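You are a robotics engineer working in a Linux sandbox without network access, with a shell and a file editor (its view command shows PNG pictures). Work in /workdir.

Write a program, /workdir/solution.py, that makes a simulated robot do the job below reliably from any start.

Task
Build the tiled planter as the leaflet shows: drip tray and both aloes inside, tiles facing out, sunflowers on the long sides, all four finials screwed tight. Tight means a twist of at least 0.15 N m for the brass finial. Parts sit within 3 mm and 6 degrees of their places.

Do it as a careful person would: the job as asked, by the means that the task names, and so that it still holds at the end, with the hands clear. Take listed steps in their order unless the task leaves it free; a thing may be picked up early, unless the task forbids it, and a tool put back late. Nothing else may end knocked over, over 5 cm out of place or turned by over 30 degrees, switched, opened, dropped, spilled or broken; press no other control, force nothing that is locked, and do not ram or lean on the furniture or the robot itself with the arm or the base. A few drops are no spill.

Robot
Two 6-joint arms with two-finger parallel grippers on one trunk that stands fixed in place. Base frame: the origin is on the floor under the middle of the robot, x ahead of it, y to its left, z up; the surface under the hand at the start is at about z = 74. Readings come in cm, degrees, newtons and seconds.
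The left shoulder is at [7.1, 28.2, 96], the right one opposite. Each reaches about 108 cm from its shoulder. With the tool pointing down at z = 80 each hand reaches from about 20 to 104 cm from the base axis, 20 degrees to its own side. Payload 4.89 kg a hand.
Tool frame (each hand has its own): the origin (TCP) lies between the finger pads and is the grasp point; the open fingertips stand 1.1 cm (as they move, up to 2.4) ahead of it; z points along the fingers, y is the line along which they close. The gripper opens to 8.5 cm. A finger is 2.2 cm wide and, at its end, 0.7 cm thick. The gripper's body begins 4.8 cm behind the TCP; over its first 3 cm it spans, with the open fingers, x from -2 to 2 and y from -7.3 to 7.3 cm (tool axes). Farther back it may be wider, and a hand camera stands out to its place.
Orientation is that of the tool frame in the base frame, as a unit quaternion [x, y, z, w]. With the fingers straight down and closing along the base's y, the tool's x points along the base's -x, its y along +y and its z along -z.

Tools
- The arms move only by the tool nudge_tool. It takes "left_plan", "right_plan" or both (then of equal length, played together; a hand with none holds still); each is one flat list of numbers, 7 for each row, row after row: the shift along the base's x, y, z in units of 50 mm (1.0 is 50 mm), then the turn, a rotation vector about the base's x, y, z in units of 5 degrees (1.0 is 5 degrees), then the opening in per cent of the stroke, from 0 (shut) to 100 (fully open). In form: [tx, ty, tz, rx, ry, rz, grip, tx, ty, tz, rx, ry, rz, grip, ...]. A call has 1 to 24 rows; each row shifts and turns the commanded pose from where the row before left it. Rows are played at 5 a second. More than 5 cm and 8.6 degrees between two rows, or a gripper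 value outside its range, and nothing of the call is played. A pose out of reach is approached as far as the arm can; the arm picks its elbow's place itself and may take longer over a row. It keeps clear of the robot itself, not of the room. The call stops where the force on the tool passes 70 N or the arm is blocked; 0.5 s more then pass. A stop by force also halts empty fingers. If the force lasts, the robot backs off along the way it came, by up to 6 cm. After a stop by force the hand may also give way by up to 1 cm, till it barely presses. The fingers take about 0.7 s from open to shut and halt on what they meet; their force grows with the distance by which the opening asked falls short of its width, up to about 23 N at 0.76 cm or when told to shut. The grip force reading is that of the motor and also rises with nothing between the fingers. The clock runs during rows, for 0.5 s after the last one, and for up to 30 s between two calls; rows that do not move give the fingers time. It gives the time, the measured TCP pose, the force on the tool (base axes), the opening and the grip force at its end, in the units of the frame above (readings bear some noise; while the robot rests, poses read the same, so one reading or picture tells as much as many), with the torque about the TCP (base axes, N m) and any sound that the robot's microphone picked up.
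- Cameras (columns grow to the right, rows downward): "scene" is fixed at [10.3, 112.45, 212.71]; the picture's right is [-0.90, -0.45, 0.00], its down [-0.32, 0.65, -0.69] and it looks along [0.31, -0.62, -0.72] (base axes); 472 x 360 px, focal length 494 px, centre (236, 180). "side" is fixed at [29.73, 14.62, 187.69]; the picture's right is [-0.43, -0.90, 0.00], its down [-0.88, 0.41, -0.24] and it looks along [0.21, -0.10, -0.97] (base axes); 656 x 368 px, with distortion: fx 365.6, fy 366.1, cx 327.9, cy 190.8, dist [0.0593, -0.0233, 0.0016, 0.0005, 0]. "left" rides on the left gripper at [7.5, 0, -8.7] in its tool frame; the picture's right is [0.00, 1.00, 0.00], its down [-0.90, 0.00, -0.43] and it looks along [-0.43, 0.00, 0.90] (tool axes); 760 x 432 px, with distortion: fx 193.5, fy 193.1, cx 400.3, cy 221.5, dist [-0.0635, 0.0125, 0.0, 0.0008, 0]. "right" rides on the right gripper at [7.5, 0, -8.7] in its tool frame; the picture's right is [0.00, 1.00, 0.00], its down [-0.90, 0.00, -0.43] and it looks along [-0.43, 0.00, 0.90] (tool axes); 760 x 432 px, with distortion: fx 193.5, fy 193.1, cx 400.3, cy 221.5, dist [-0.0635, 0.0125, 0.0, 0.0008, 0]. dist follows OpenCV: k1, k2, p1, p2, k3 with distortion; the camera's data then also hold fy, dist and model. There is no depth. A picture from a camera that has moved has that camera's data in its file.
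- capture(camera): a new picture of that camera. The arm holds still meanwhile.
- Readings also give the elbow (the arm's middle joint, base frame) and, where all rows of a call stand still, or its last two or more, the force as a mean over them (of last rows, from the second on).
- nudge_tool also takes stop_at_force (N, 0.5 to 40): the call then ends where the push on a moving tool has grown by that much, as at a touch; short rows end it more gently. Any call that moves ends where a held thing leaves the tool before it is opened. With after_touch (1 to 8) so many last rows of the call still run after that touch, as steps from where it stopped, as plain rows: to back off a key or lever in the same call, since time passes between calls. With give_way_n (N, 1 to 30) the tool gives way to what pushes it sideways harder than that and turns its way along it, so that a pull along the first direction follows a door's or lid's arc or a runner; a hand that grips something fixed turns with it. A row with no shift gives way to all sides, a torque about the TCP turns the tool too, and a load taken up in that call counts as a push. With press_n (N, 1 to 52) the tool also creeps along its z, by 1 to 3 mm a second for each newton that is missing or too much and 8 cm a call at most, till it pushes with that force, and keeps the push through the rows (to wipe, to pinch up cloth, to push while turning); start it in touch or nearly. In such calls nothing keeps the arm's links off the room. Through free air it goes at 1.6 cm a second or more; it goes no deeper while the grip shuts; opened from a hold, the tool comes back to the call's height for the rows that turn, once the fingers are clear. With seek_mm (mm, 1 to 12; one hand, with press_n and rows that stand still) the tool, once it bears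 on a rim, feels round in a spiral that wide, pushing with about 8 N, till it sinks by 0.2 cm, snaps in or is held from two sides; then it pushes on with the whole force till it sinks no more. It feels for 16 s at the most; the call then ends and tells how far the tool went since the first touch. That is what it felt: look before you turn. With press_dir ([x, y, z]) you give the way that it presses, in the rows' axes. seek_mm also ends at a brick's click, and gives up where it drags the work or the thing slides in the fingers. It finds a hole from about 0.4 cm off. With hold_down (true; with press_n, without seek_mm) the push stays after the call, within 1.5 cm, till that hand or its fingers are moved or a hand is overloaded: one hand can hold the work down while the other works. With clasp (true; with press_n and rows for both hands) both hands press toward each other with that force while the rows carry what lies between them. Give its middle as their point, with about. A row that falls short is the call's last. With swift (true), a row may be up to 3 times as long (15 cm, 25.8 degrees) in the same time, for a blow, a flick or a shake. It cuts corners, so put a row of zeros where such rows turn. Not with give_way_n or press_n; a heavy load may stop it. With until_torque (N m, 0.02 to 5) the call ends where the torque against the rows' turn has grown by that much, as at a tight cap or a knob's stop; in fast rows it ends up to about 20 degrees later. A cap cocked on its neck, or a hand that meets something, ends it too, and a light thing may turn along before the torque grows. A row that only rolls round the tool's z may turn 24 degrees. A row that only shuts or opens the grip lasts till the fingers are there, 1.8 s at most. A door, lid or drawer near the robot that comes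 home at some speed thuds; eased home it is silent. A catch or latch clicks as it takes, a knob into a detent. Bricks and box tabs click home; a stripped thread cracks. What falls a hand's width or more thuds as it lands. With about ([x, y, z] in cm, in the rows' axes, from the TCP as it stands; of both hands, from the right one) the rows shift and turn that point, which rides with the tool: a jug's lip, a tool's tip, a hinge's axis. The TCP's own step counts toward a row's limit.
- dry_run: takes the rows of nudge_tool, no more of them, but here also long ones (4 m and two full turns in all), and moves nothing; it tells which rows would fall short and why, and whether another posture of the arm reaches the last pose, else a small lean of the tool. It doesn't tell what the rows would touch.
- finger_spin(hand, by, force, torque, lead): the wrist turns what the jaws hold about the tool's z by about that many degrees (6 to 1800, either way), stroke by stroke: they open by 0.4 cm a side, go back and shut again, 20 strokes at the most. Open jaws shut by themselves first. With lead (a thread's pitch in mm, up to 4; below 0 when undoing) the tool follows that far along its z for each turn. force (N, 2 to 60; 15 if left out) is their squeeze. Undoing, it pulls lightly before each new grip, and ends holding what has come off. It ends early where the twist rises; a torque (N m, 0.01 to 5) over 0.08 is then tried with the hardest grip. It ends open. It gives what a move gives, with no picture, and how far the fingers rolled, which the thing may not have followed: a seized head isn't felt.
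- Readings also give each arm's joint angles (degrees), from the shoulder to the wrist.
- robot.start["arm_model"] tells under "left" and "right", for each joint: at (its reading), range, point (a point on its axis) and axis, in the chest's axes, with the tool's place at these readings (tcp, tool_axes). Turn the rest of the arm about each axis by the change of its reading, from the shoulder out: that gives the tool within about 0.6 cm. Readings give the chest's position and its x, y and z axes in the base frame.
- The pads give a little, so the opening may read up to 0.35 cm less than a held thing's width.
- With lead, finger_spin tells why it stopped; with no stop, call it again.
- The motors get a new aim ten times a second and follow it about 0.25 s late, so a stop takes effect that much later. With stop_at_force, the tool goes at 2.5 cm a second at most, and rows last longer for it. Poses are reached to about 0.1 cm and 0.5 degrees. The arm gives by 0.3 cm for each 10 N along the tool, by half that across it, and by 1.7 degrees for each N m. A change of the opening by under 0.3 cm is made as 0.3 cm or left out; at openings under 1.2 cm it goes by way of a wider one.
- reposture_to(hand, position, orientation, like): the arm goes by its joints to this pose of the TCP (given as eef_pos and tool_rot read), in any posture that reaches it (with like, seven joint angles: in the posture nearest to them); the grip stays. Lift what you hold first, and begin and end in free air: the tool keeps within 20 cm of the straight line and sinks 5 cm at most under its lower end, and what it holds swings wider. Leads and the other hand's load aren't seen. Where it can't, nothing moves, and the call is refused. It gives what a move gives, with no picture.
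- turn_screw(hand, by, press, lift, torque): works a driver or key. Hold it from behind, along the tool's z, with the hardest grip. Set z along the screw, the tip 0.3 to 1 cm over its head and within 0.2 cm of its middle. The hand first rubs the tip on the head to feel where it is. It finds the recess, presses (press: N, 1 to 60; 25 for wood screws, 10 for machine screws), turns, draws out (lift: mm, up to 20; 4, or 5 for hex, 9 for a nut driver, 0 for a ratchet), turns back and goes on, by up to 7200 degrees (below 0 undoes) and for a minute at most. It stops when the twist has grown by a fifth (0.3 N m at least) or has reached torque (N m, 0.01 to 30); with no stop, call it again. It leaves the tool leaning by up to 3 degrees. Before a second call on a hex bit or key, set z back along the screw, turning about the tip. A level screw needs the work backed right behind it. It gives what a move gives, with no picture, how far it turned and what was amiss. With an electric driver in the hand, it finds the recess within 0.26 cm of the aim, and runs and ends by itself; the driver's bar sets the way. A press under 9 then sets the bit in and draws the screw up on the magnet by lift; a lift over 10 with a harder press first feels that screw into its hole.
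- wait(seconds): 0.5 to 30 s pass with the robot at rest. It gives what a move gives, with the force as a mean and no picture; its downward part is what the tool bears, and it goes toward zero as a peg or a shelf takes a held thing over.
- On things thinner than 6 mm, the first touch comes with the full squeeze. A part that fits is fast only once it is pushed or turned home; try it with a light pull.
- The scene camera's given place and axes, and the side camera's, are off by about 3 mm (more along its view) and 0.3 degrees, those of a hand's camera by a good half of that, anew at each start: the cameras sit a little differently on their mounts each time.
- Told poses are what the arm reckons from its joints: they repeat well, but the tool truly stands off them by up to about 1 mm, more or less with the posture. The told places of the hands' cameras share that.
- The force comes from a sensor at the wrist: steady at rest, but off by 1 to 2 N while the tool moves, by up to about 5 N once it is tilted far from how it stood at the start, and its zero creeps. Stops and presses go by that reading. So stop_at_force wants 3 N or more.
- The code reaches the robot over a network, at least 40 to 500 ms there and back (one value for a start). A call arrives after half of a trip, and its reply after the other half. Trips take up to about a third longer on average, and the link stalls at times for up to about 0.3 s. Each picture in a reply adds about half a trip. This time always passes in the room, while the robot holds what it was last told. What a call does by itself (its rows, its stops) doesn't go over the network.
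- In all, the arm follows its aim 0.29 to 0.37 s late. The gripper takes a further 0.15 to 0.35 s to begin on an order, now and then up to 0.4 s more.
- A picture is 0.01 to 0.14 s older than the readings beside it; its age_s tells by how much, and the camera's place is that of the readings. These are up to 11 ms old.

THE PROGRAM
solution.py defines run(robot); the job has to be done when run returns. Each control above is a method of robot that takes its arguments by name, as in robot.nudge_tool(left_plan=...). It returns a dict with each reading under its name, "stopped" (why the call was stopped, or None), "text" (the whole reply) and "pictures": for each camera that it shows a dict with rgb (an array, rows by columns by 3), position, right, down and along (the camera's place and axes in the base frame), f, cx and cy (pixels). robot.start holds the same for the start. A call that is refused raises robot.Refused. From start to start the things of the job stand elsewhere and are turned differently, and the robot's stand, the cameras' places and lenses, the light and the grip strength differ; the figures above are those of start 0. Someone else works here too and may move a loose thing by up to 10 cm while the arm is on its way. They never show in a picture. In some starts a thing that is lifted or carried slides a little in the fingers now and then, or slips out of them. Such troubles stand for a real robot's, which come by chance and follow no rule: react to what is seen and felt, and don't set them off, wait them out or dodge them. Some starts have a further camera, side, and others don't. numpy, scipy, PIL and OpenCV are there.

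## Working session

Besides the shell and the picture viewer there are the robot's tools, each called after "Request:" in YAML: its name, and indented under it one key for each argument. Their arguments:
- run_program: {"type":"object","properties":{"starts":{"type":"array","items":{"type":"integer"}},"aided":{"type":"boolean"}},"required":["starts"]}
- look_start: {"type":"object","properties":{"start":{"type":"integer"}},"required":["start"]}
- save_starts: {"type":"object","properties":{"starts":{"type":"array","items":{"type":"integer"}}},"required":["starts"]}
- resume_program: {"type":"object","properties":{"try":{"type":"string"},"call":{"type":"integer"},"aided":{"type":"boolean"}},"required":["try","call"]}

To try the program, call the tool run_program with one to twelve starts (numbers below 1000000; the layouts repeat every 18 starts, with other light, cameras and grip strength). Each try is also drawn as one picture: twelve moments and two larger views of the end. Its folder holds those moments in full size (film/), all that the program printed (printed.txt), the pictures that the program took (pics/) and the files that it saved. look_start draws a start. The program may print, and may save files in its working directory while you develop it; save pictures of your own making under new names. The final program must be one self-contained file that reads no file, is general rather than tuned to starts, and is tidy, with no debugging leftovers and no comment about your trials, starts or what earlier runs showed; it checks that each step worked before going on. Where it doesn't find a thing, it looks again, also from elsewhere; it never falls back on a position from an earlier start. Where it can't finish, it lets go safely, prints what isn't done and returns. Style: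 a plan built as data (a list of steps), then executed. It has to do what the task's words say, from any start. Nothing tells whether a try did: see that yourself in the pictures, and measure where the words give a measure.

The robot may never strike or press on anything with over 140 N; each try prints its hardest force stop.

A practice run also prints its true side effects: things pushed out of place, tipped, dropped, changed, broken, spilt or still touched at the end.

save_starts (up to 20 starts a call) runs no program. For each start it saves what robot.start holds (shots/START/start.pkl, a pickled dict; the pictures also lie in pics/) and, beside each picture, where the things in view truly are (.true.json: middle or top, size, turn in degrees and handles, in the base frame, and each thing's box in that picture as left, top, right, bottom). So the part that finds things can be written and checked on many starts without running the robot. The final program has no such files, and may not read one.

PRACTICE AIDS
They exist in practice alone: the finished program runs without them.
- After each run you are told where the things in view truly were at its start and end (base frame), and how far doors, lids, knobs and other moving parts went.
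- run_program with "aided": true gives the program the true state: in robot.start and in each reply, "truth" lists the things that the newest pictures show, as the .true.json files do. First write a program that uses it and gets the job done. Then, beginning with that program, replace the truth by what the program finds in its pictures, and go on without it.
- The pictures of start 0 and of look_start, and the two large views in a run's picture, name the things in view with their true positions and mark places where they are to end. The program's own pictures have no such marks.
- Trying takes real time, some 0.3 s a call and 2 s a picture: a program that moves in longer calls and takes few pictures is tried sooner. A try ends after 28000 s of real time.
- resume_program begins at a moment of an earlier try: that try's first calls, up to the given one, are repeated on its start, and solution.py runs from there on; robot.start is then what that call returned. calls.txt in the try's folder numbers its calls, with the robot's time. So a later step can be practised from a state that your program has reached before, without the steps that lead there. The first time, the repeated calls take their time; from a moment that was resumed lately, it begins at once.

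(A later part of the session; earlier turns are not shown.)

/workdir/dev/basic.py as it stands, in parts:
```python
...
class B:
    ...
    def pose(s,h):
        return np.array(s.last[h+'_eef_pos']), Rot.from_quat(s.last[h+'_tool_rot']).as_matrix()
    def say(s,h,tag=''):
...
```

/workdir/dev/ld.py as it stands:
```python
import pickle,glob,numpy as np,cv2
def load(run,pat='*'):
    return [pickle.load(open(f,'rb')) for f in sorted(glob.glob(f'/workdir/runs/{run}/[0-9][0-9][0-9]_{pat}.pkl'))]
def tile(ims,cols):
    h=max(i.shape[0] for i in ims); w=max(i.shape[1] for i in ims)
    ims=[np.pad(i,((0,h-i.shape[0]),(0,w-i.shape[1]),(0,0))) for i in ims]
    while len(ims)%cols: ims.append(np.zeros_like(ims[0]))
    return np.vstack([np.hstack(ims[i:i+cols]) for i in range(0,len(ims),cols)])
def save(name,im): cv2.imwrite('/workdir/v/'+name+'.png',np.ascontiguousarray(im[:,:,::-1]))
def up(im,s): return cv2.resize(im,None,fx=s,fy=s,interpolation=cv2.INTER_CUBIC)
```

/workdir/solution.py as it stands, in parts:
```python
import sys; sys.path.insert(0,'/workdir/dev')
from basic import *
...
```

View /workdir/v/a.png

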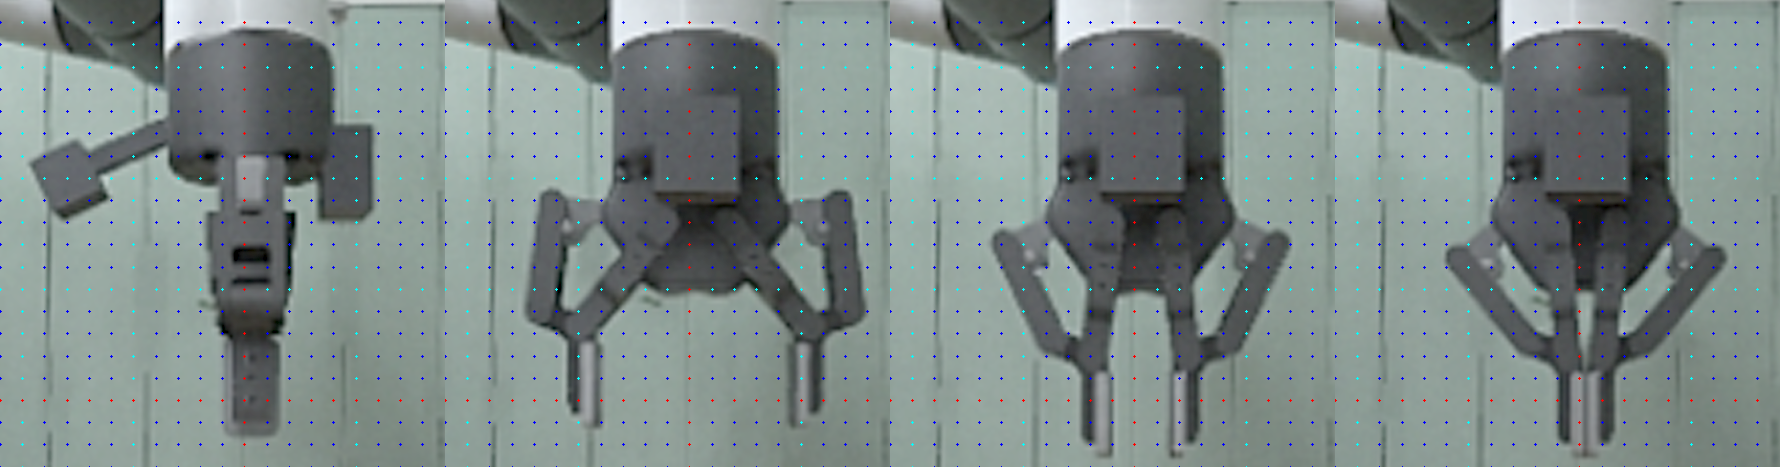

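View /workdir/v/b.png

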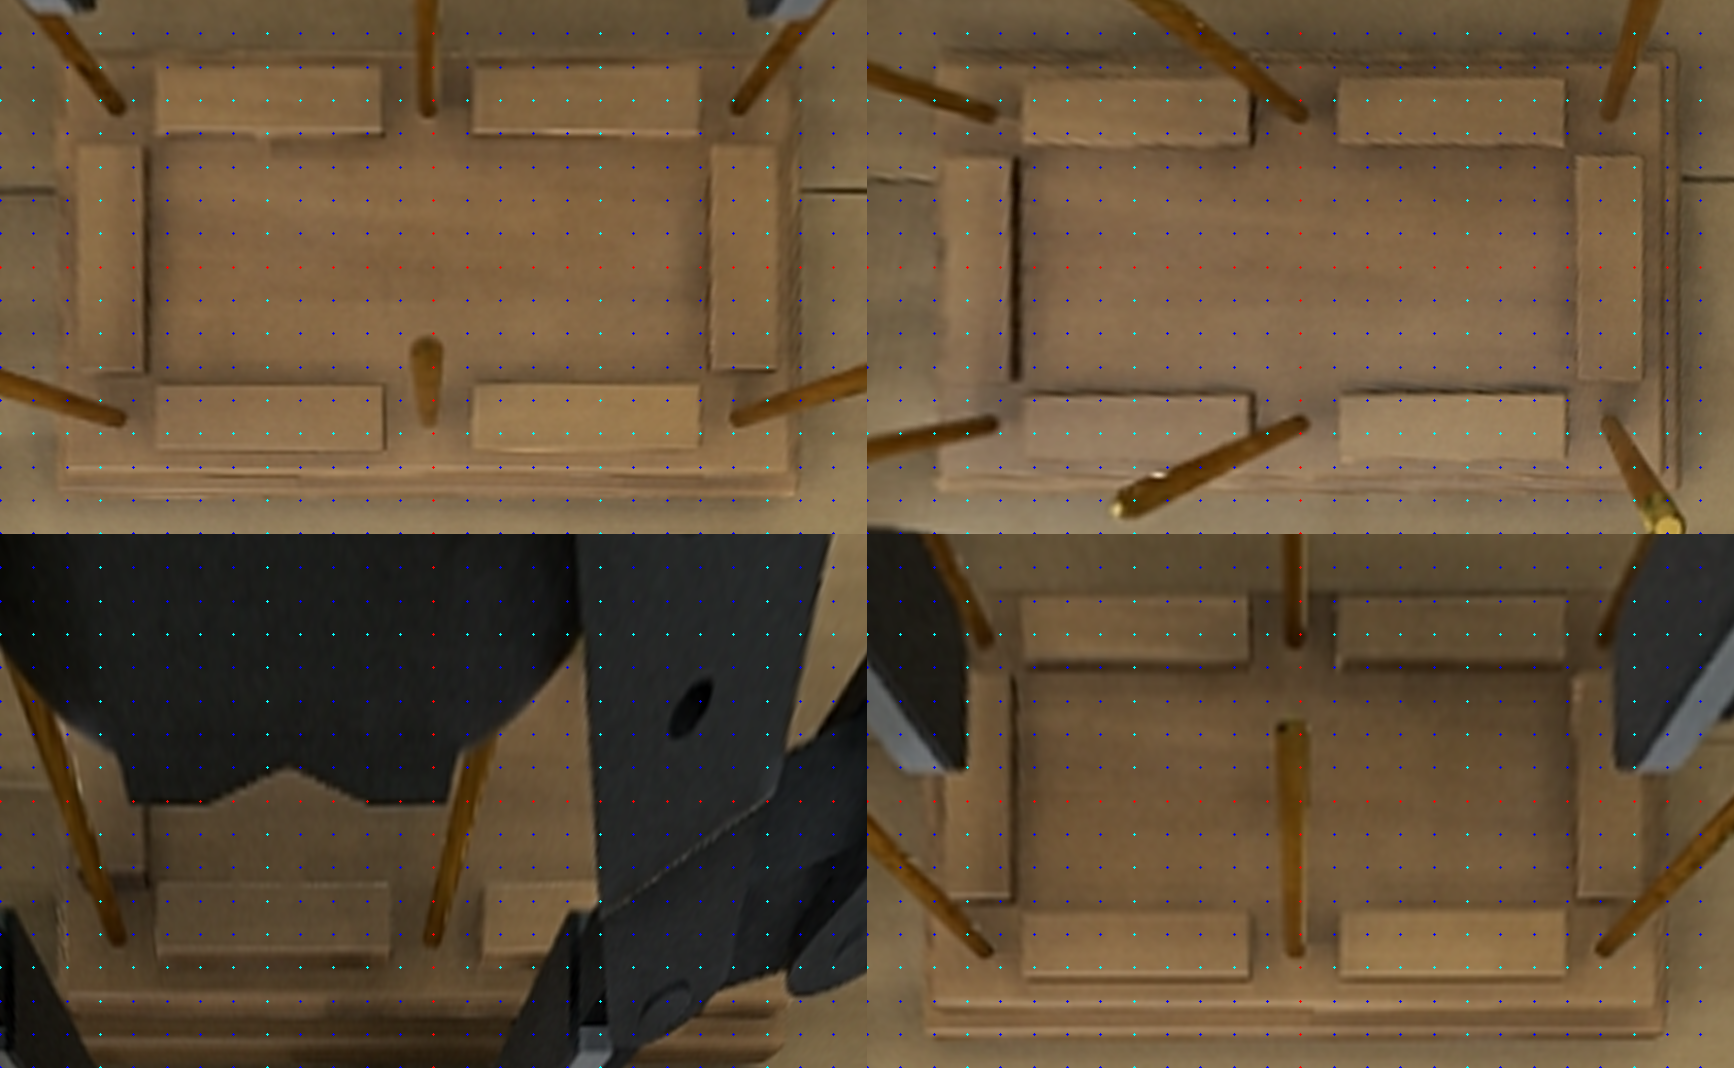

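```bash
cd /workdir; mkdir -p src
cat > src/10_geometry.py <<'E'
import itertools

import cv2
import numpy as np
from scipy import ndimage
from scipy.spatial import ConvexHull
from scipy.spatial.transform import Rotation

# ---------------------------------------------------------------------------------------------
# Poses (4 x 4 matrices; cm and degrees)
# ---------------------------------------------------------------------------------------------

UP = np.array([0.0, 0.0, 1.0])


def shift(x=0.0, y=0.0, z=0.0):
    pose = np.eye(4)
    pose[:3, 3] = x, y, z
    return pose


def turn(x=0.0, y=0.0, z=0.0):
    """The pose for a rotation vector."""
    pose = np.eye(4)
    pose[:3, :3] = Rotation.from_rotvec([x, y, z], degrees=True).as_matrix()
    return pose


def placed(x, y, z, yaw=0.0):
    return shift(x, y, z) @ turn(z=yaw)


def inverse(pose):
    back = np.eye(4)
    back[:3, :3] = pose[:3, :3].T
    back[:3, 3] = -pose[:3, :3].T @ pose[:3, 3]
    return back


def apply(pose, points):
    return np.asarray(points, float) @ pose[:3, :3].T + pose[:3, 3]


def nudged(pose, step):
    """The pose after a shift and a turn (six numbers) along its own axes."""
    return pose @ shift(*step[:3]) @ turn(*step[3:])


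def rotation_vector(matrix):
    return Rotation.from_matrix(matrix[:3, :3]).as_rotvec(degrees=True)


def yaw_of(pose):
    return np.degrees(np.arctan2(pose[1, 0], pose[0, 0]))


def wrap(angle, period=360.0):
    return (angle + period / 2) % period - period / 2


def unit(vectors):
    vectors = np.asarray(vectors, float)
    return vectors / np.maximum(np.linalg.norm(vectors, axis=-1, keepdims=True), 1e-9)


def lattice(*axes):
    return np.stack(np.meshgrid(*axes, indexing="ij"), -1).reshape(-1, len(axes))


# ---------------------------------------------------------------------------------------------
# Shapes: unions of convex solids, with the edges that a camera sees on them
# ---------------------------------------------------------------------------------------------

EDGE_STEP = 0.3


class Solid:
    """The convex hull of some corners. `drawn` tells whether its edges are looked for."""

    def __init__(self, corners, drawn=True):
        self.corners = np.asarray(corners, float)
        self.hull = ConvexHull(self.corners)
        self.planes = np.unique(np.round(self.hull.equations, 5), axis=0)
        self.middle = (self.corners.min(0) + self.corners.max(0)) / 2
        self.radius = np.linalg.norm(self.corners - self.middle, axis=1).max()
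        self.drawn = drawn

    def edges(self):
        """Each edge as its two ends and the normals of its two faces."""
        normals = self.hull.equations[:, :3]
        for face, (corners, beside) in enumerate(zip(self.hull.simplices, self.hull.neighbors)):
            for k, other in enumerate(beside):
                if other > face and normals[face] @ normals[other] < 0.9999:
                    yield *self.corners[np.delete(corners, k)], normals[face], normals[other]

    def distance(self, points):
        """Negative inside; outside it is the distance from the farthest face's plane."""
        return (points @ self.planes[:, :3].T + self.planes[:, 3]).max(-1)

    def crossed(self, points, eye, slack):
        """Whether the solid, shrunk by `slack`, lies between each point and the eye."""
        here = points @ self.planes[:, :3].T + self.planes[:, 3] + slack
        there = self.planes[:, :3] @ eye + self.planes[:, 3] + slack
        with np.errstate(divide="ignore", invalid="ignore"):
            at = here / (here - there)
        enter = np.where(here > 0, np.where(there > 0, 2.0, at), 0.0).max(1)
        leave = np.where(there > 0, np.where(here > 0, -1.0, at), 1.0).min(1)
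        return enter < leave


def box(xs, ys, zs, drawn=True):
    return Solid(lattice(xs, ys, zs), drawn)


def span(half, middle=0.0):
    return middle - half, middle + half


def ring(radius, z, x=0.0, y=0.0, sides=24):
    angles = (np.arange(sides) + 0.5) * 2 * np.pi / sides
    return np.c_[x + radius * np.cos(angles), y + radius * np.sin(angles), np.full(sides, z)]


def turned(profile, x=0.0, y=0.0, sides=24, drawn=True):
    """A solid of revolution from pairs of radius and height."""
    return Solid(np.vstack([ring(r, z, x, y, sides) for r, z in profile]), drawn)


class Shape:
    """Solids, and marks: closed outlines on a face, each with that face's normal."""

    def __init__(self, solids, marks=()):
        self.solids = list(solids)
        rows = [row for solid in self.solids if solid.drawn for edge in solid.edges()
                for row in self._samples(*edge, sharp=edge[2] @ edge[3] < 0.8)]
        for outline, normal in marks:
            for a, b in zip(outline, np.roll(outline, 1, axis=0)):
                rows += self._samples(a, b, normal, normal, sharp=True)
        table = np.array(rows).reshape(-1, 14)
        outward = table[:, :3] + 0.02 * unit(table[:, 6:9] + table[:, 9:12])
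        touching = sum((solid.distance(outward) < 0.022).astype(int) for solid in self.solids)
        table = table[touching <= 1]
        self.points, self.tangents = table[:, :3], table[:, 3:6]
        self.faces = table[:, 6:9], table[:, 9:12]
        self.lengths, self.sharp = table[:, 12], table[:, 13] > 0
        corners = np.vstack([solid.corners for solid in self.solids])
        self.middle = (corners.min(0) + corners.max(0)) / 2
        self.radius = np.linalg.norm(corners - self.middle, axis=1).max()

    @staticmethod
    def _samples(a, b, one, other, sharp):
        length = np.linalg.norm(b - a)
        count = max(1, round(length / EDGE_STEP))
        return [np.r_[a + (b - a) * (k + 0.5) / count, (b - a) / length, one, other,
                      length / count / EDGE_STEP, sharp] for k in range(count)]

    def outline(self, eye):
        """Points, tangents and weights of the edges that face an eye (the shape's axes)."""
        sight = unit(eye - self.points)
        one, other = (np.einsum("ij,ij->i", face, sight) > 0 for face in self.faces)
        rim = one != other
        seen = np.where(self.sharp, one | other, rim)
        grazing = unit(np.cross(self.faces[0] + self.faces[1], sight))
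        tangents = np.where(self.sharp[:, None], self.tangents, grazing)
        weights = self.lengths * np.where(rim, 1.0, 0.5)
        return self.points[seen], tangents[seen], weights[seen]

    def hides(self, points, eye, slack):
        hidden = np.zeros(len(points), bool)
        sight = unit(points - eye)
        for solid in self.solids:
            aside = np.linalg.norm(np.cross(solid.middle - eye, sight), axis=1)
            near = ~hidden & (aside < solid.radius + 0.3)
            if near.any():
                hidden[near] = solid.crossed(points[near], eye, slack)
        return hidden

    def distance(self, points):
        return np.min([solid.distance(points) for solid in self.solids], axis=0)


class Body:
    """A shape at a pose."""

    def __init__(self, shape, pose):
        self.shape, self.pose = shape, pose

    def hides(self, points, eye, slack):
        back = inverse(self.pose)
        return self.shape.hides(apply(back, points), apply(back, eye), slack)

    def distance(self, points):
        return self.shape.distance(apply(inverse(self.pose), points))

E
cat > src/30_vision.py <<'E'

# ---------------------------------------------------------------------------------------------
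# Pictures
# ---------------------------------------------------------------------------------------------

class View:
    """A picture with its camera. `mount` corrects the told camera pose; `screens` hide things."""

    def __init__(self, picture, mount=None, screens=()):
        self.rgb = np.asarray(picture["rgb"])
        left, _, right = np.linalg.svd(np.array([picture[k] for k in ("right", "down", "along")]).T)
        self.told = shift(*picture["position"])
        self.told[:3, :3] = left @ right
        self.focal = np.array([picture["f"], picture.get("fy", picture["f"])])
        self.centre = np.array([picture["cx"], picture["cy"]]) - 0.5
        self.lens = np.asarray(picture.get("dist", np.zeros(5)), float)
        self.mount = np.eye(4) if mount is None else mount
        self.screens = list(screens)
        logs = np.log(cv2.GaussianBlur(self.rgb.astype(np.float32), (0, 0), 0.6) + 25.0)
        red, green, blue = np.moveaxis(logs, -1, 0)
        self.tones = np.dstack([(red + green + blue) / 3, 1.6 * (red - green),
                                0.8 * ((red + green) / 2 - blue)])

    @property
    def pose(self):
        return self.told @ self.mount

    @property
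    def eye(self):
        return self.pose[:3, 3]

    def project(self, points):
        """Pixels of points; those behind the camera or far to its side come out off the picture."""
        local = apply(inverse(self.pose), points)
        depth = np.maximum(local[..., 2], 1e-3)
        x, y = local[..., 0] / depth, local[..., 1] / depth
        k1, k2, p1, p2, k3 = self.lens
        r = np.minimum(x * x + y * y, 7.0)
        gain = 1 + r * (k1 + r * (k2 + r * k3))
        bent = np.stack([x * gain + 2 * p1 * x * y + p2 * (r + 2 * x * x),
                         y * gain + 2 * p2 * x * y + p1 * (r + 2 * y * y)], -1)
        return np.clip(bent * self.focal + self.centre, -1e4, 1e4)

    def inside(self, pixels, border=2):
        size = np.array(self.rgb.shape[1::-1])
        return np.all((pixels >= border) & (pixels < size - 1 - border), axis=-1)

    @staticmethod
    def sample(image, pixels):
        flat = pixels.reshape(-1, 2).astype(np.float32)
        grid = np.pad(flat, ((0, 1024 - len(flat) % 1024), (0, 0))).reshape(-1, 1024, 2)
        values = cv2.remap(image, grid, None, cv2.INTER_LINEAR, borderMode=cv2.BORDER_REPLICATE)
        return values.reshape(-1, *image.shape[2:])[:len(flat)].reshape(
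            *pixels.shape[:-1], *image.shape[2:])


# ---------------------------------------------------------------------------------------------
# Fitting shapes to the edges in pictures
# ---------------------------------------------------------------------------------------------

class Trace:
    """The visible edge points of a body in a view, and the picture's edges across each of them."""

    PEAKS = 5
    FAINT = 0.035

    def __init__(self, body, view, reach, others=()):
        self.body, self.view = body, view
        eye = view.eye
        points, tangents, weights = body.shape.outline(apply(inverse(body.pose), eye))
        world = apply(body.pose, points)
        pixels = view.project(world)
        along = view.project(apply(body.pose, points + 0.01 * tangents)) - pixels
        seen = view.inside(pixels, 4) & ~body.hides(world, eye, 0.02)
        for other in others:
            seen[seen] = ~other.hides(world[seen], eye, 0.03)
        for screen in view.screens:
            seen[seen] = ~screen.hides(world[seen], eye, -0.1)
        self.points, self.pixels, along = points[seen], pixels[seen], along[seen]
        pitch = np.linalg.norm(along, axis=1) * EDGE_STEP / 0.01
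        self.weights = weights[seen] * np.minimum(pitch / 3.0, 1.5)
        along = unit(along)
        self.across = along[:, ::-1] * [1, -1]
        self._find_edges(along, reach)

    def _find_edges(self, along, reach):
        steps = np.arange(-reach - 1.5, reach + 1.6, 0.5)
        line = self.pixels[:, None] + steps[:, None] * self.across[:, None]
        tones = sum(self.view.sample(self.view.tones, line + k * along[:, None])
                    for k in (-1.5, 0.0, 1.5)) / 3
        slope = np.linalg.norm(tones[:, 3:] - tones[:, :-3], axis=-1)
        before, here, after = slope[:, :-2], slope[:, 1:-1], slope[:, 2:]
        peak = (here >= before) & (here > after)
        where = steps[1:-4] + 0.75 + 0.25 * (before - after) / np.minimum(
            before - 2 * here + after, -1e-9)
        strength = np.where(peak, here ** 2 / (here ** 2 + self.FAINT ** 2), 0.0)
        strength *= np.sqrt(here / np.maximum(slope.max(1, initial=0), 1e-6)[:, None])
        best = np.argsort(-strength, axis=1)[:, :self.PEAKS]
        self.offsets = np.take_along_axis(np.where(peak, where, 0.0), best, 1)
        self.strengths = np.take_along_axis(strength, best, 1)

    def moved(self):
        """How far each point has gone across its edge since the picture was searched."""
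        pixels = self.view.project(apply(self.body.pose, self.points))
        return np.einsum("ij,ij->i", pixels - self.pixels, self.across)


class Freedom:
    """A pose that a fit may change: `spread` is the prior along its own axes (0 holds one fast)."""

    def __init__(self, holders, field, spread):
        self.holders, self.field = holders, field
        self.first = getattr(holders[0], field)
        self.spread = np.asarray(spread, float)
        self.free = self.spread > 0
        self.size = int(self.free.sum())

    def set(self, values):
        step = np.zeros(6)
        step[self.free] = values * self.spread[self.free]
        pose = nudged(self.first, step)
        for holder in self.holders:
            setattr(holder, self.field, pose)


class Fit:
    """Moves the free poses till the bodies' edges lie on the pictures' edges."""

    def __init__(self, pairs, freedoms, others=(), reach=(7, 3, 2), search=None):
        self.freedoms = freedoms
        self.values = np.zeros(sum(freedom.size for freedom in freedoms))
        self.score, self.support = 0.0, 0.0
        self.doubt = np.concatenate([freedom.spread[freedom.free] for freedom in freedoms])
        for count, width in enumerate(reach):
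            self.traces = [Trace(body, view, width, [o for o in others if o is not body])
                           for body, view in pairs]
            if sum(len(trace.points) for trace in self.traces) < 12:
                return
            self._round(width, search if count == 0 else None)

    def _set(self, values):
        ends = np.cumsum([freedom.size for freedom in self.freedoms])
        for freedom, end in zip(self.freedoms, ends):
            freedom.set(values[end - freedom.size:end])

    def _moved(self, values):
        self._set(values)
        return np.concatenate([trace.moved() for trace in self.traces])

    def _round(self, width, search):
        offsets, strengths, weights = (np.concatenate([getattr(t, name) for t in self.traces])
                                       for name in ("offsets", "strengths", "weights"))
        count = len(self.values)
        slopes = np.stack([self._moved(self.values + 0.01 * row) / 0.01 for row in np.eye(count)], 1)

        def agreement(step, blur):
            misses = offsets - (slopes @ step)[:, None]
            return strengths * np.exp(-0.5 * (misses / blur) ** 2)

        step = np.zeros(count)
        if search is not None:
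            step = max(search, key=lambda s: weights @ agreement(s, 1.1).max(1))
        widest = 1.2 if search is not None else max(width / 2.5, 0.7)
        for blur in np.geomspace(widest, 0.6, 12):
            shares = agreement(step, blur)
            shares /= shares.sum(1, keepdims=True) + 0.25
            shares *= weights[:, None] / (blur ** 2 + 0.6)
            normal = slopes.T @ (slopes * shares.sum(1)[:, None]) + np.eye(count)
            step = np.linalg.solve(normal, slopes.T @ (shares * offsets).sum(1) - self.values)
        self.support = weights.sum()
        self.score = weights @ agreement(step, 0.7).max(1) / self.support
        spread = np.concatenate([freedom.spread[freedom.free] for freedom in self.freedoms])
        self.doubt = np.sqrt(np.diag(np.linalg.inv(normal))) * spread
        self.values = self.values + step
        self._set(self.values)

E
cat > dev/dim.py <<'E'
import sys,time; sys.path.insert(0,'/workdir/dev')
from ld import *
exec(open('/workdir/src/10_geometry.py').read()); exec(open('/workdir/src/30_vision.py').read())
def tool(r,h=None):
    h=h or r['cam']; T=shift(*r['read'][h+'_eef_pos']); T[:3,:3]=Rotation.from_quat(r['read'][h+'_tool_rot']).as_matrix(); return T
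def gscreen(T,o=8.5):
    s=[box(span(1.1),sorted((k*o/2,k*(o/2+1.3))),(-2.7,1.2),False) for k in(-1,1)]+[box(span(2),sorted((k*3,k*7.5)),(-9,-2.4),False) for k in (-1,1)]+[box(span(2),span(4),(-9,-4.7),False)]
    return Body(Shape(s),T)
def views(run,pat,mount=None): return [View(r['pic'],mount,[gscreen(tool(r))]) for r in load(run,pat)]
def draw(v,bodies,S=4,pad=15,others=()):
    tr=[Trace(b,v,2,[o for o in others if o is not b]) for b in bodies]; px=np.vstack([t.pixels for t in tr])
    if not len(px): return np.zeros((8,8,3),np.uint8)
    lo=np.maximum(px.min(0)-pad,0).astype(int); hi=(px.max(0)+pad).astype(int)
    im=up(v.rgb[lo[1]:hi[1],lo[0]:hi[0]],S)
    for p in px: cv2.circle(im,tuple(np.round(((p-lo+.5)*S-.5)*8).astype(int)),6,(0,255,255),-1,cv2.LINE_AA,3)
    return im
def ortho(v,T,wx,wy,res,grid=1.0,gamma=1):
    a=np.arange(wx[0],wx[1],res); b=np.arange(wy[1],wy[0],-res)
    P=apply(T,np.stack(np.broadcast_arrays(a[None,:],b[:,None],0),-1)); uv=v.project(P).astype(np.float32)
    im=cv2.remap(v.rgb,uv,None,cv2.INTER_CUBIC); im=((im/255.)**gamma*255).astype(np.uint8)
    for x in np.arange(np.ceil(wx[0]/grid)*grid,wx[1],grid):
        for y in np.arange(np.ceil(wy[0]/grid)*grid,wy[1],grid):
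            cv2.circle(im,(int(round((x-wx[0])/res)),int(round((wy[1]-y)/res))),1,(255,0,0) if abs(x)<1e-6 or abs(y)<1e-6 else (0,255,255),-1)
    return im
def fitdims(make,dims,body,vs,free,spread,others=(),rounds=3,mount=False):
    """Gauss-Newton on dimensions: every edge point is matched between slightly different shapes"""
    dims=dict(dims)
    for it in range(rounds):
        body.shape=make(**dims)
        fr=[Freedom([body],'pose',spread)]+([Freedom(vs,'mount',[.2,.2,.2,.2,.2,.2])] if mount else [])
        f=Fit([(body,v) for v in vs],fr,others,reach=(4,2) if it==0 else (2,2))
        tr=[Trace(body,v,3 if it==0 else 2,others) for v in vs]; f.traces=tr
        J=[f._moved(f.values+0.01*r)/0.01 for r in np.eye(len(f.values))]; f._set(f.values)
        for k in free:
            s2=make(**{**dims,k:dims[k]+0.004}); col=[]
            from scipy.spatial import cKDTree
            tree=cKDTree(np.c_[s2.points])
            for t in tr:
                p0=t.points; t.points=s2.points[tree.query(p0)[1]] if len(p0) else p0; col.append(np.clip(t.moved()/0.004,-60,60)*0.3); t.points=p0
            J.append(np.concatenate(col))
        J=np.stack(J,1); off,st,w=(np.concatenate([getattr(t,n) for t in tr]) for n in('offsets','strengths','weights')); x=np.zeros(J.shape[1])
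        for blur in np.geomspace(1.3 if it==0 else .8,.6,12):
            sh=st*np.exp(-.5*((off-(J@x)[:,None])/blur)**2); sh=sh/(sh.sum(1,keepdims=True)+.25)*w[:,None]
            N=J.T@(J*sh.sum(1)[:,None])+np.eye(len(x)); x=np.linalg.solve(N,J.T@(sh*off).sum(1))
        n=len(f.values); f._set(f.values+x[:n])
        for k,d in zip(free,x[n:]): dims[k]+=0.3*d
    body.shape=make(**dims)
    print('score %.3f'%f.score,{k:round(float(v),3) for k,v in dims.items()},'pose',np.round(body.pose[:3,3],3),round(yaw_of(body.pose),2))
    return dims
E
cd dev; cat > t1.py <<'E'
from dim import *
def base(px=9.1,py=4.55,top=1.6,sl=3.3,sw=.95,sh=.4,r=.25,hc=12.3,hm=10.8,ax=10.85,ay=6.3,bx=11.45,by=6.9,bz=.6):
    s=[box(span(ax),span(ay),(top-.3,top)),box(span(bx),span(by),(0,bz))]
    for k in(-1,1):
        s+=[box(span(sl,j*px/2),span(sw,k*py),(top,top+sh)) for j in(-1,1)]+[box(span(sw,k*px),span(sl),(top,top+sh))]
        s+=[turned([(r,top),(r,hc if j else hm)],j*px,k*py,12) for j in(-1,0,1)]
    return Shape(s)
vs=views('003_start0','base*')
import inspect
d={k:p.default for k,p in inspect.signature(base).parameters.items()}
b=Body(base(),placed(68.5,-3,74,-90))
t=time.time()
f=Fit([(b,v) for v in vs],[Freedom([b],'pose',[.3,.3,0,0,0,1]),Freedom(vs,'mount',[.2]*6)]); print(time.time()-t,f.score,f.values,f.doubt)
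d=fitdims(base,d,b,vs,list(d),[.3,.3,0,0,0,1],mount=True,rounds=4)
print(vs[0].mount[:3,3],rotation_vector(vs[0].mount)); np.save('mount0.npy',vs[0].mount)
for v in vs:
    c=Body(b.shape,b.pose); f=Fit([(c,v)],[Freedom([c],'pose',[.3,.3,.3,0,0,1])],reach=(3,2)); print(np.round(c.pose[:3,3],3),round(yaw_of(c.pose),2),round(f.score,2),np.round(f.doubt,3))
save('a',tile([draw(vs[i],[b],3) for i in (6,8)],2))
save('b',up(vs[12].rgb[230:420,200:400],6))
E
python3 t1.py
```

```text
0.5262713432312012 0.6593757820432979 [-0.05326181  0.33047093 -0.02452664 -0.44237894  0.20373073  1.83907727
  1.03108214 -0.93875869  0.19403578] [0.00184816 0.00152087 0.02016689 0.00616215 0.00582402 0.00446528
 0.01496894 0.016092   0.01559542]
score 0.732 {'px': 9.155, 'py': 4.572, 'top': 1.257, 'sl': 3.252, 'sw': 0.933, 'sh': 0.487, 'r': 0.262, 'hc': 11.724, 'hm': 10.164, 'ax': 10.667, 'ay': 6.093, 'bx': 11.444, 'by': 6.874, 'bz': 0.443} pose [68.588 -2.985 74.   ] -90.0
[-0.10256783 -0.1448962   0.54020601] [-0.00856133 -0.14167107  0.03747088]
[68.553 -3.008 74.016] -89.98 0.71 [0.009 0.007 0.03  0.049]
[68.583 -2.967 73.991] -89.97 0.73 [0.007 0.008 0.032 0.046]
[68.578 -2.994 73.997] -89.97 0.74 [0.01  0.007 0.03  0.05 ]
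[68.601 -2.976 73.981] -90.02 0.77 [0.006 0.005 0.015 0.034]
[68.591 -2.985 74.04 ] -90.02 0.75 [0.005 0.005 0.017 0.03 ]
[68.582 -2.985 74.01 ] -89.96 0.72 [0.006 0.005 0.016 0.034]
[68.584 -2.993 73.95 ] -89.96 0.77 [0.005 0.005 0.017 0.03 ]
[68.569 -2.966 74.013] -89.93 0.75 [0.006 0.005 0.015 0.035]
[68.569 -2.971 73.94 ] -89.99 0.73 [0.007 0.009 0.018 0.06 ]
[68.603 -3.002 73.996] -89.99 0.75 [0.005 0.003 0.011 0.02 ]
[68.6   -2.97  74.019] -89.93 0.75 [0.005 0.004 0.012 0.031]
[68.58  -2.989 74.051] -90.02 0.73 [0.006 0.004 0.012 0.029]
[68.598 -2.968 74.009] -89.96 0.74 [0.021 0.051 0.043 0.19 ]
```

View /workdir/v/a.png

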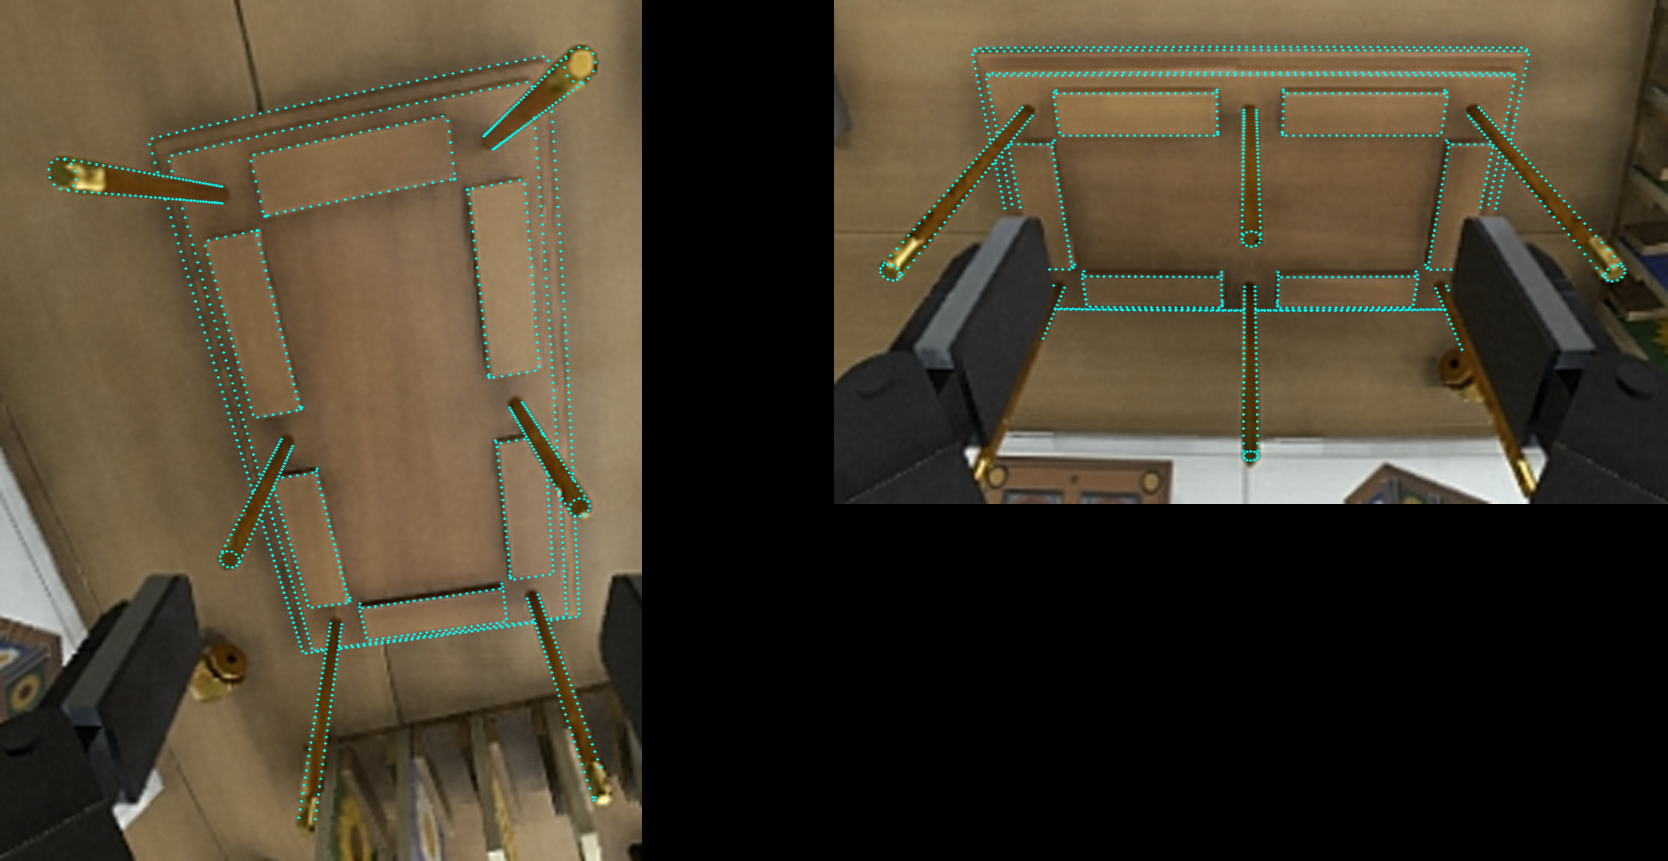

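```bash
cd /workdir/dev; cat > t1.py <<'E'
from dim import *
import inspect
D=lambda f:{k:p.default for k,p in inspect.signature(f).parameters.items()}
def post(w=1.2,g=.5,c=.65,b=.35,h=8.2):
    s=[box(span(c),span(c),(0,h))]+[box(sorted((i*g,i*w)),sorted((j*g,j*w)),(0,h)) for i in(-1,1) for j in(-1,1)]
    return Shape(s,[(np.array([[b,b,h],[-b,b,h],[-b,-b,h],[b,-b,h]]),UP)])
def base(px=9.15,py=4.57,top=1.8,sl=3.25,sw=.93,sh=.5,r=.25,hc=12.3,hm=10.7,ax=10.67,ay=6.1,bx=11.45,by=6.9,bz=1.0,b0=.5):
    s=[box(span(ax),span(ay),(top-.3,top)),box(span(bx),span(by),(b0,bz))]
    for k in(-1,1):
        s+=[box(span(sl,j*px/2),span(sw,k*py),(top,top+sh)) for j in(-1,1)]+[box(span(sw,k*px),span(sl),(top,top+sh))]
        s+=[turned([(r,top),(r,hc if j else hm)],j*px,k*py,12) for j in(-1,0,1)]
    return Shape(s)
if __name__=='__main__':
    vs=views('003_start0','base*'); vp=views('003_start0','post')
    b=Body(base(),placed(68.58,-2.98,74,-90)); 
    d=D(base); d=fitdims(base,d,b,vs,[k for k in d if k!='hc'],[.3,.3,0,0,0,1],mount=True,rounds=4)
    M=vs[0].mount; print(M[:3,3],rotation_vector(M)); np.save('mount0.npy',M)
    for v in vp: v.mount=M
    for xy,yaw in(((57.1,29.1),50),((56,37.3),-89)):
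        p=Body(post(),placed(*xy,74,yaw)); fitdims(post,D(post),p,vp,['w','g','c','b'],[.3,.3,.3,0,0,2])
    v=vs[12]; v.mount=M
    ims=[ortho(v,placed(68.58-6.9,-2.98,74,-90)@turn(x=90),(-13,-5),(-1,4),.012,.5,.7), ortho(vs[10],placed(68.58,-2.98-9.15,74+10,0)@turn(x=90),(-7,-2),(-1,3),.012,.5,.8)]
    vf=views('003_start0','fin',M)
    save('a',tile(ims,2))
    save('b',tile([ortho(v,placed(52,1,75.3,-90),(-9,9),(-6,3),.02) for v in (vf[0],vf[2],vf[3],vs[8])],2))
E
python3 t1.py
```

```text
score 0.734 {'px': 9.155, 'py': 4.573, 'top': 1.833, 'sl': 3.251, 'sw': 0.932, 'sh': 0.487, 'r': 0.262, 'hc': 12.3, 'hm': 10.741, 'ax': 10.668, 'ay': 6.095, 'bx': 11.444, 'by': 6.875, 'bz': 1.021, 'b0': 0.586} pose [68.588 -2.984 74.   ] -90.0
[-0.10300733  0.10371599  0.01776934] [-0.00983971 -0.14048004  0.04032585]
score 0.780 {'w': 1.16, 'g': 0.436, 'c': 0.715, 'b': 0.328, 'h': 8.2} pose [57.155 29.156 74.046] 50.43
score 0.820 {'w': 1.163, 'g': 0.438, 'c': 0.718, 'b': 0.335, 'h': 8.2} pose [56.034 37.392 74.041] -89.7
```

View /workdir/v/a.png

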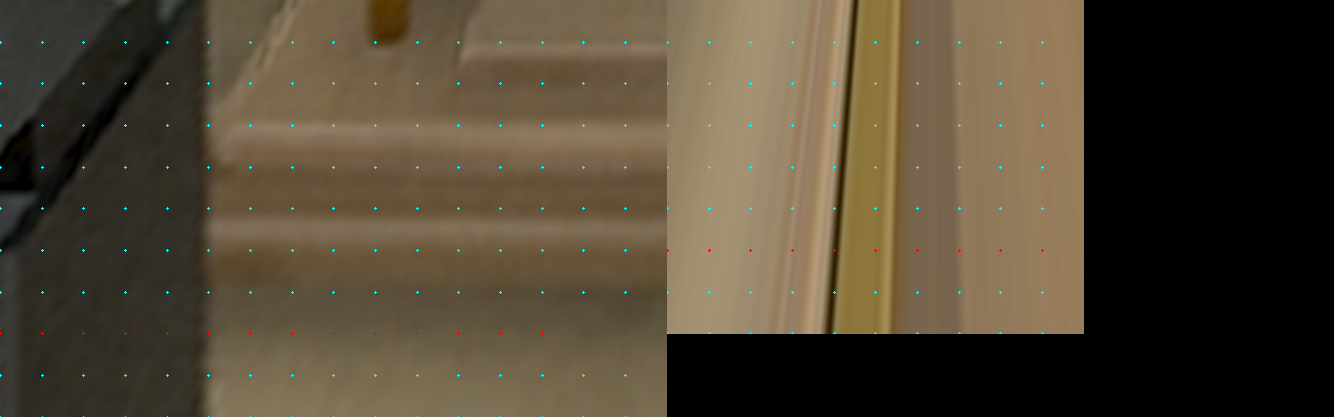

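View /workdir/v/b.png

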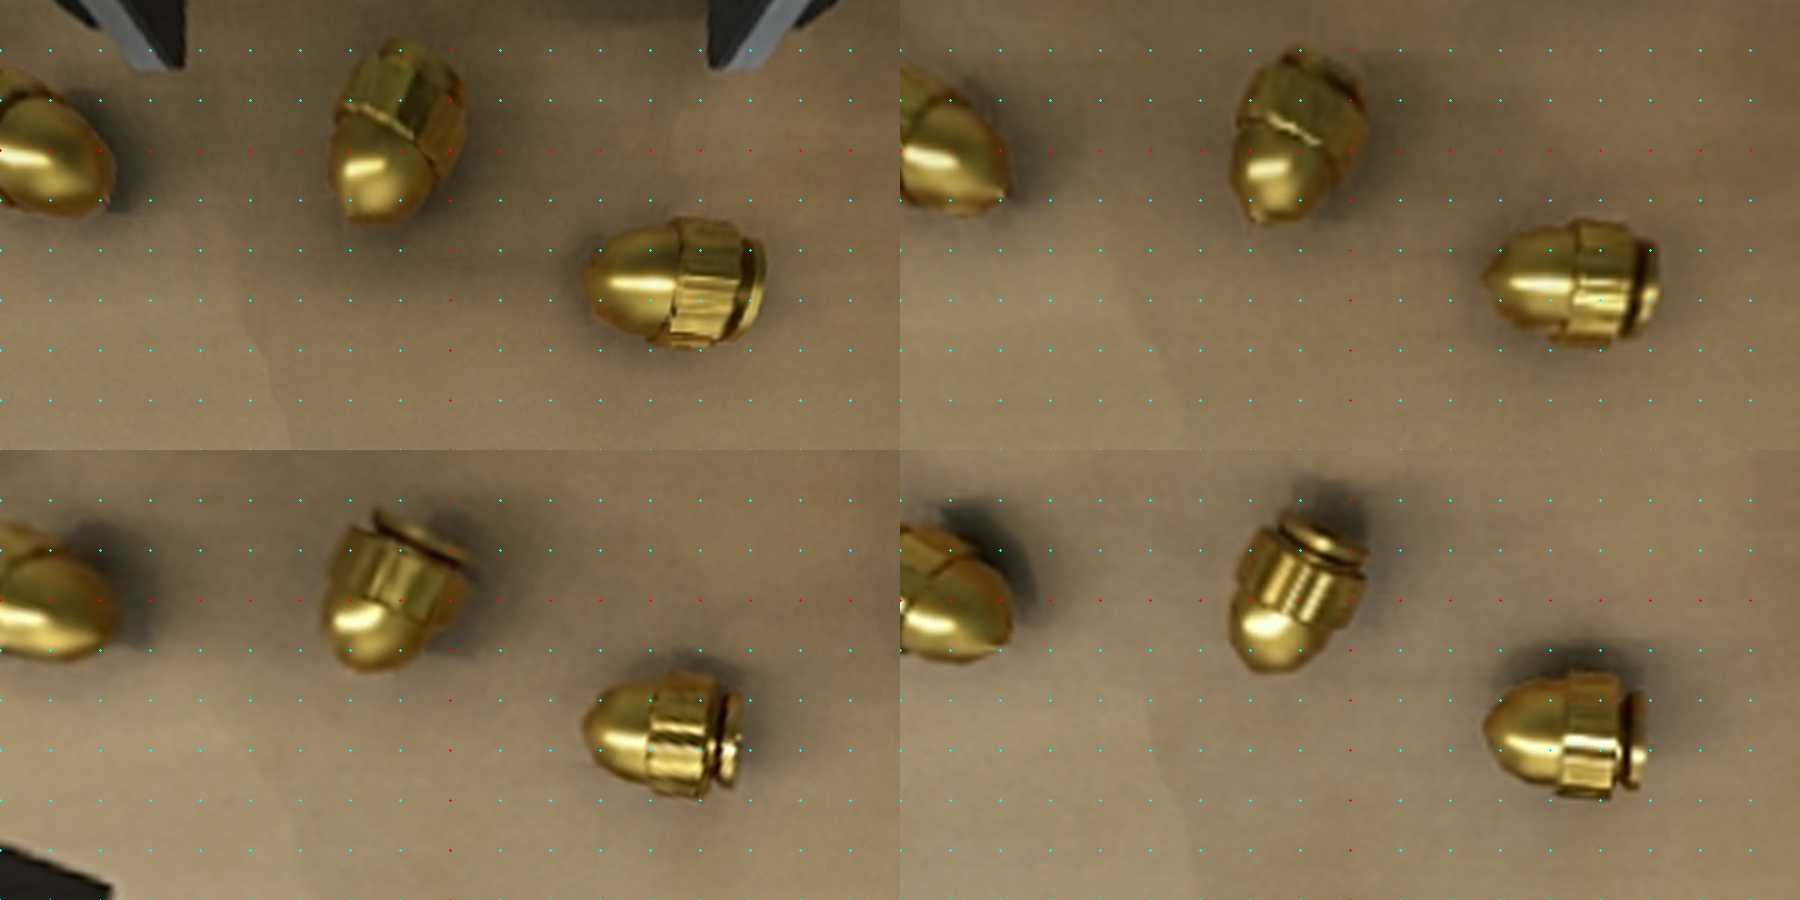

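```bash
cd /workdir/dev; cat > t2.py <<'E'
from dim import *
M=np.load('mount0.npy')
vt=views('003_start0','tile',M); vy=views('003_start0','tray',M); va=views('003_start0','aloe',M)
fr=View(pickle.load(open('/workdir/runs/002_start0/frame1.pkl','rb'))['pictures']['right'])
ims=[ortho(vt[2],placed(65.05,18.0,74,6)@shift(0,3.8,0)@turn(x=90),(-13,8),(-1,9),.025,1,.7),
 ortho(vt[4],placed(65.05,18.0,74.8,6),(-14,7),(-5,5),.025,1,.7),
 ortho(vy[3],placed(62.7,-29.3,75.2,-88),(-10,11),(-5,5),.025),
 ortho(vy[4],placed(62.7,-29.3,74,-88)@turn(z=90)@turn(x=90),(-10,11),(-3,7),.025),
 ortho(va[1],placed(51.7,-31.4,74,0)@turn(x=90),(-10,11),(-1,14),.025),
 ortho(fr,placed(79.7,-40.3,75.2,-68),(-10.5,10.5),(-7.5,7.5),.025)]
save('a',np.vstack([tile(ims[:4],2),tile(ims[4:],2)]))
E
python3 t2.py
```

```text
(no output)
```

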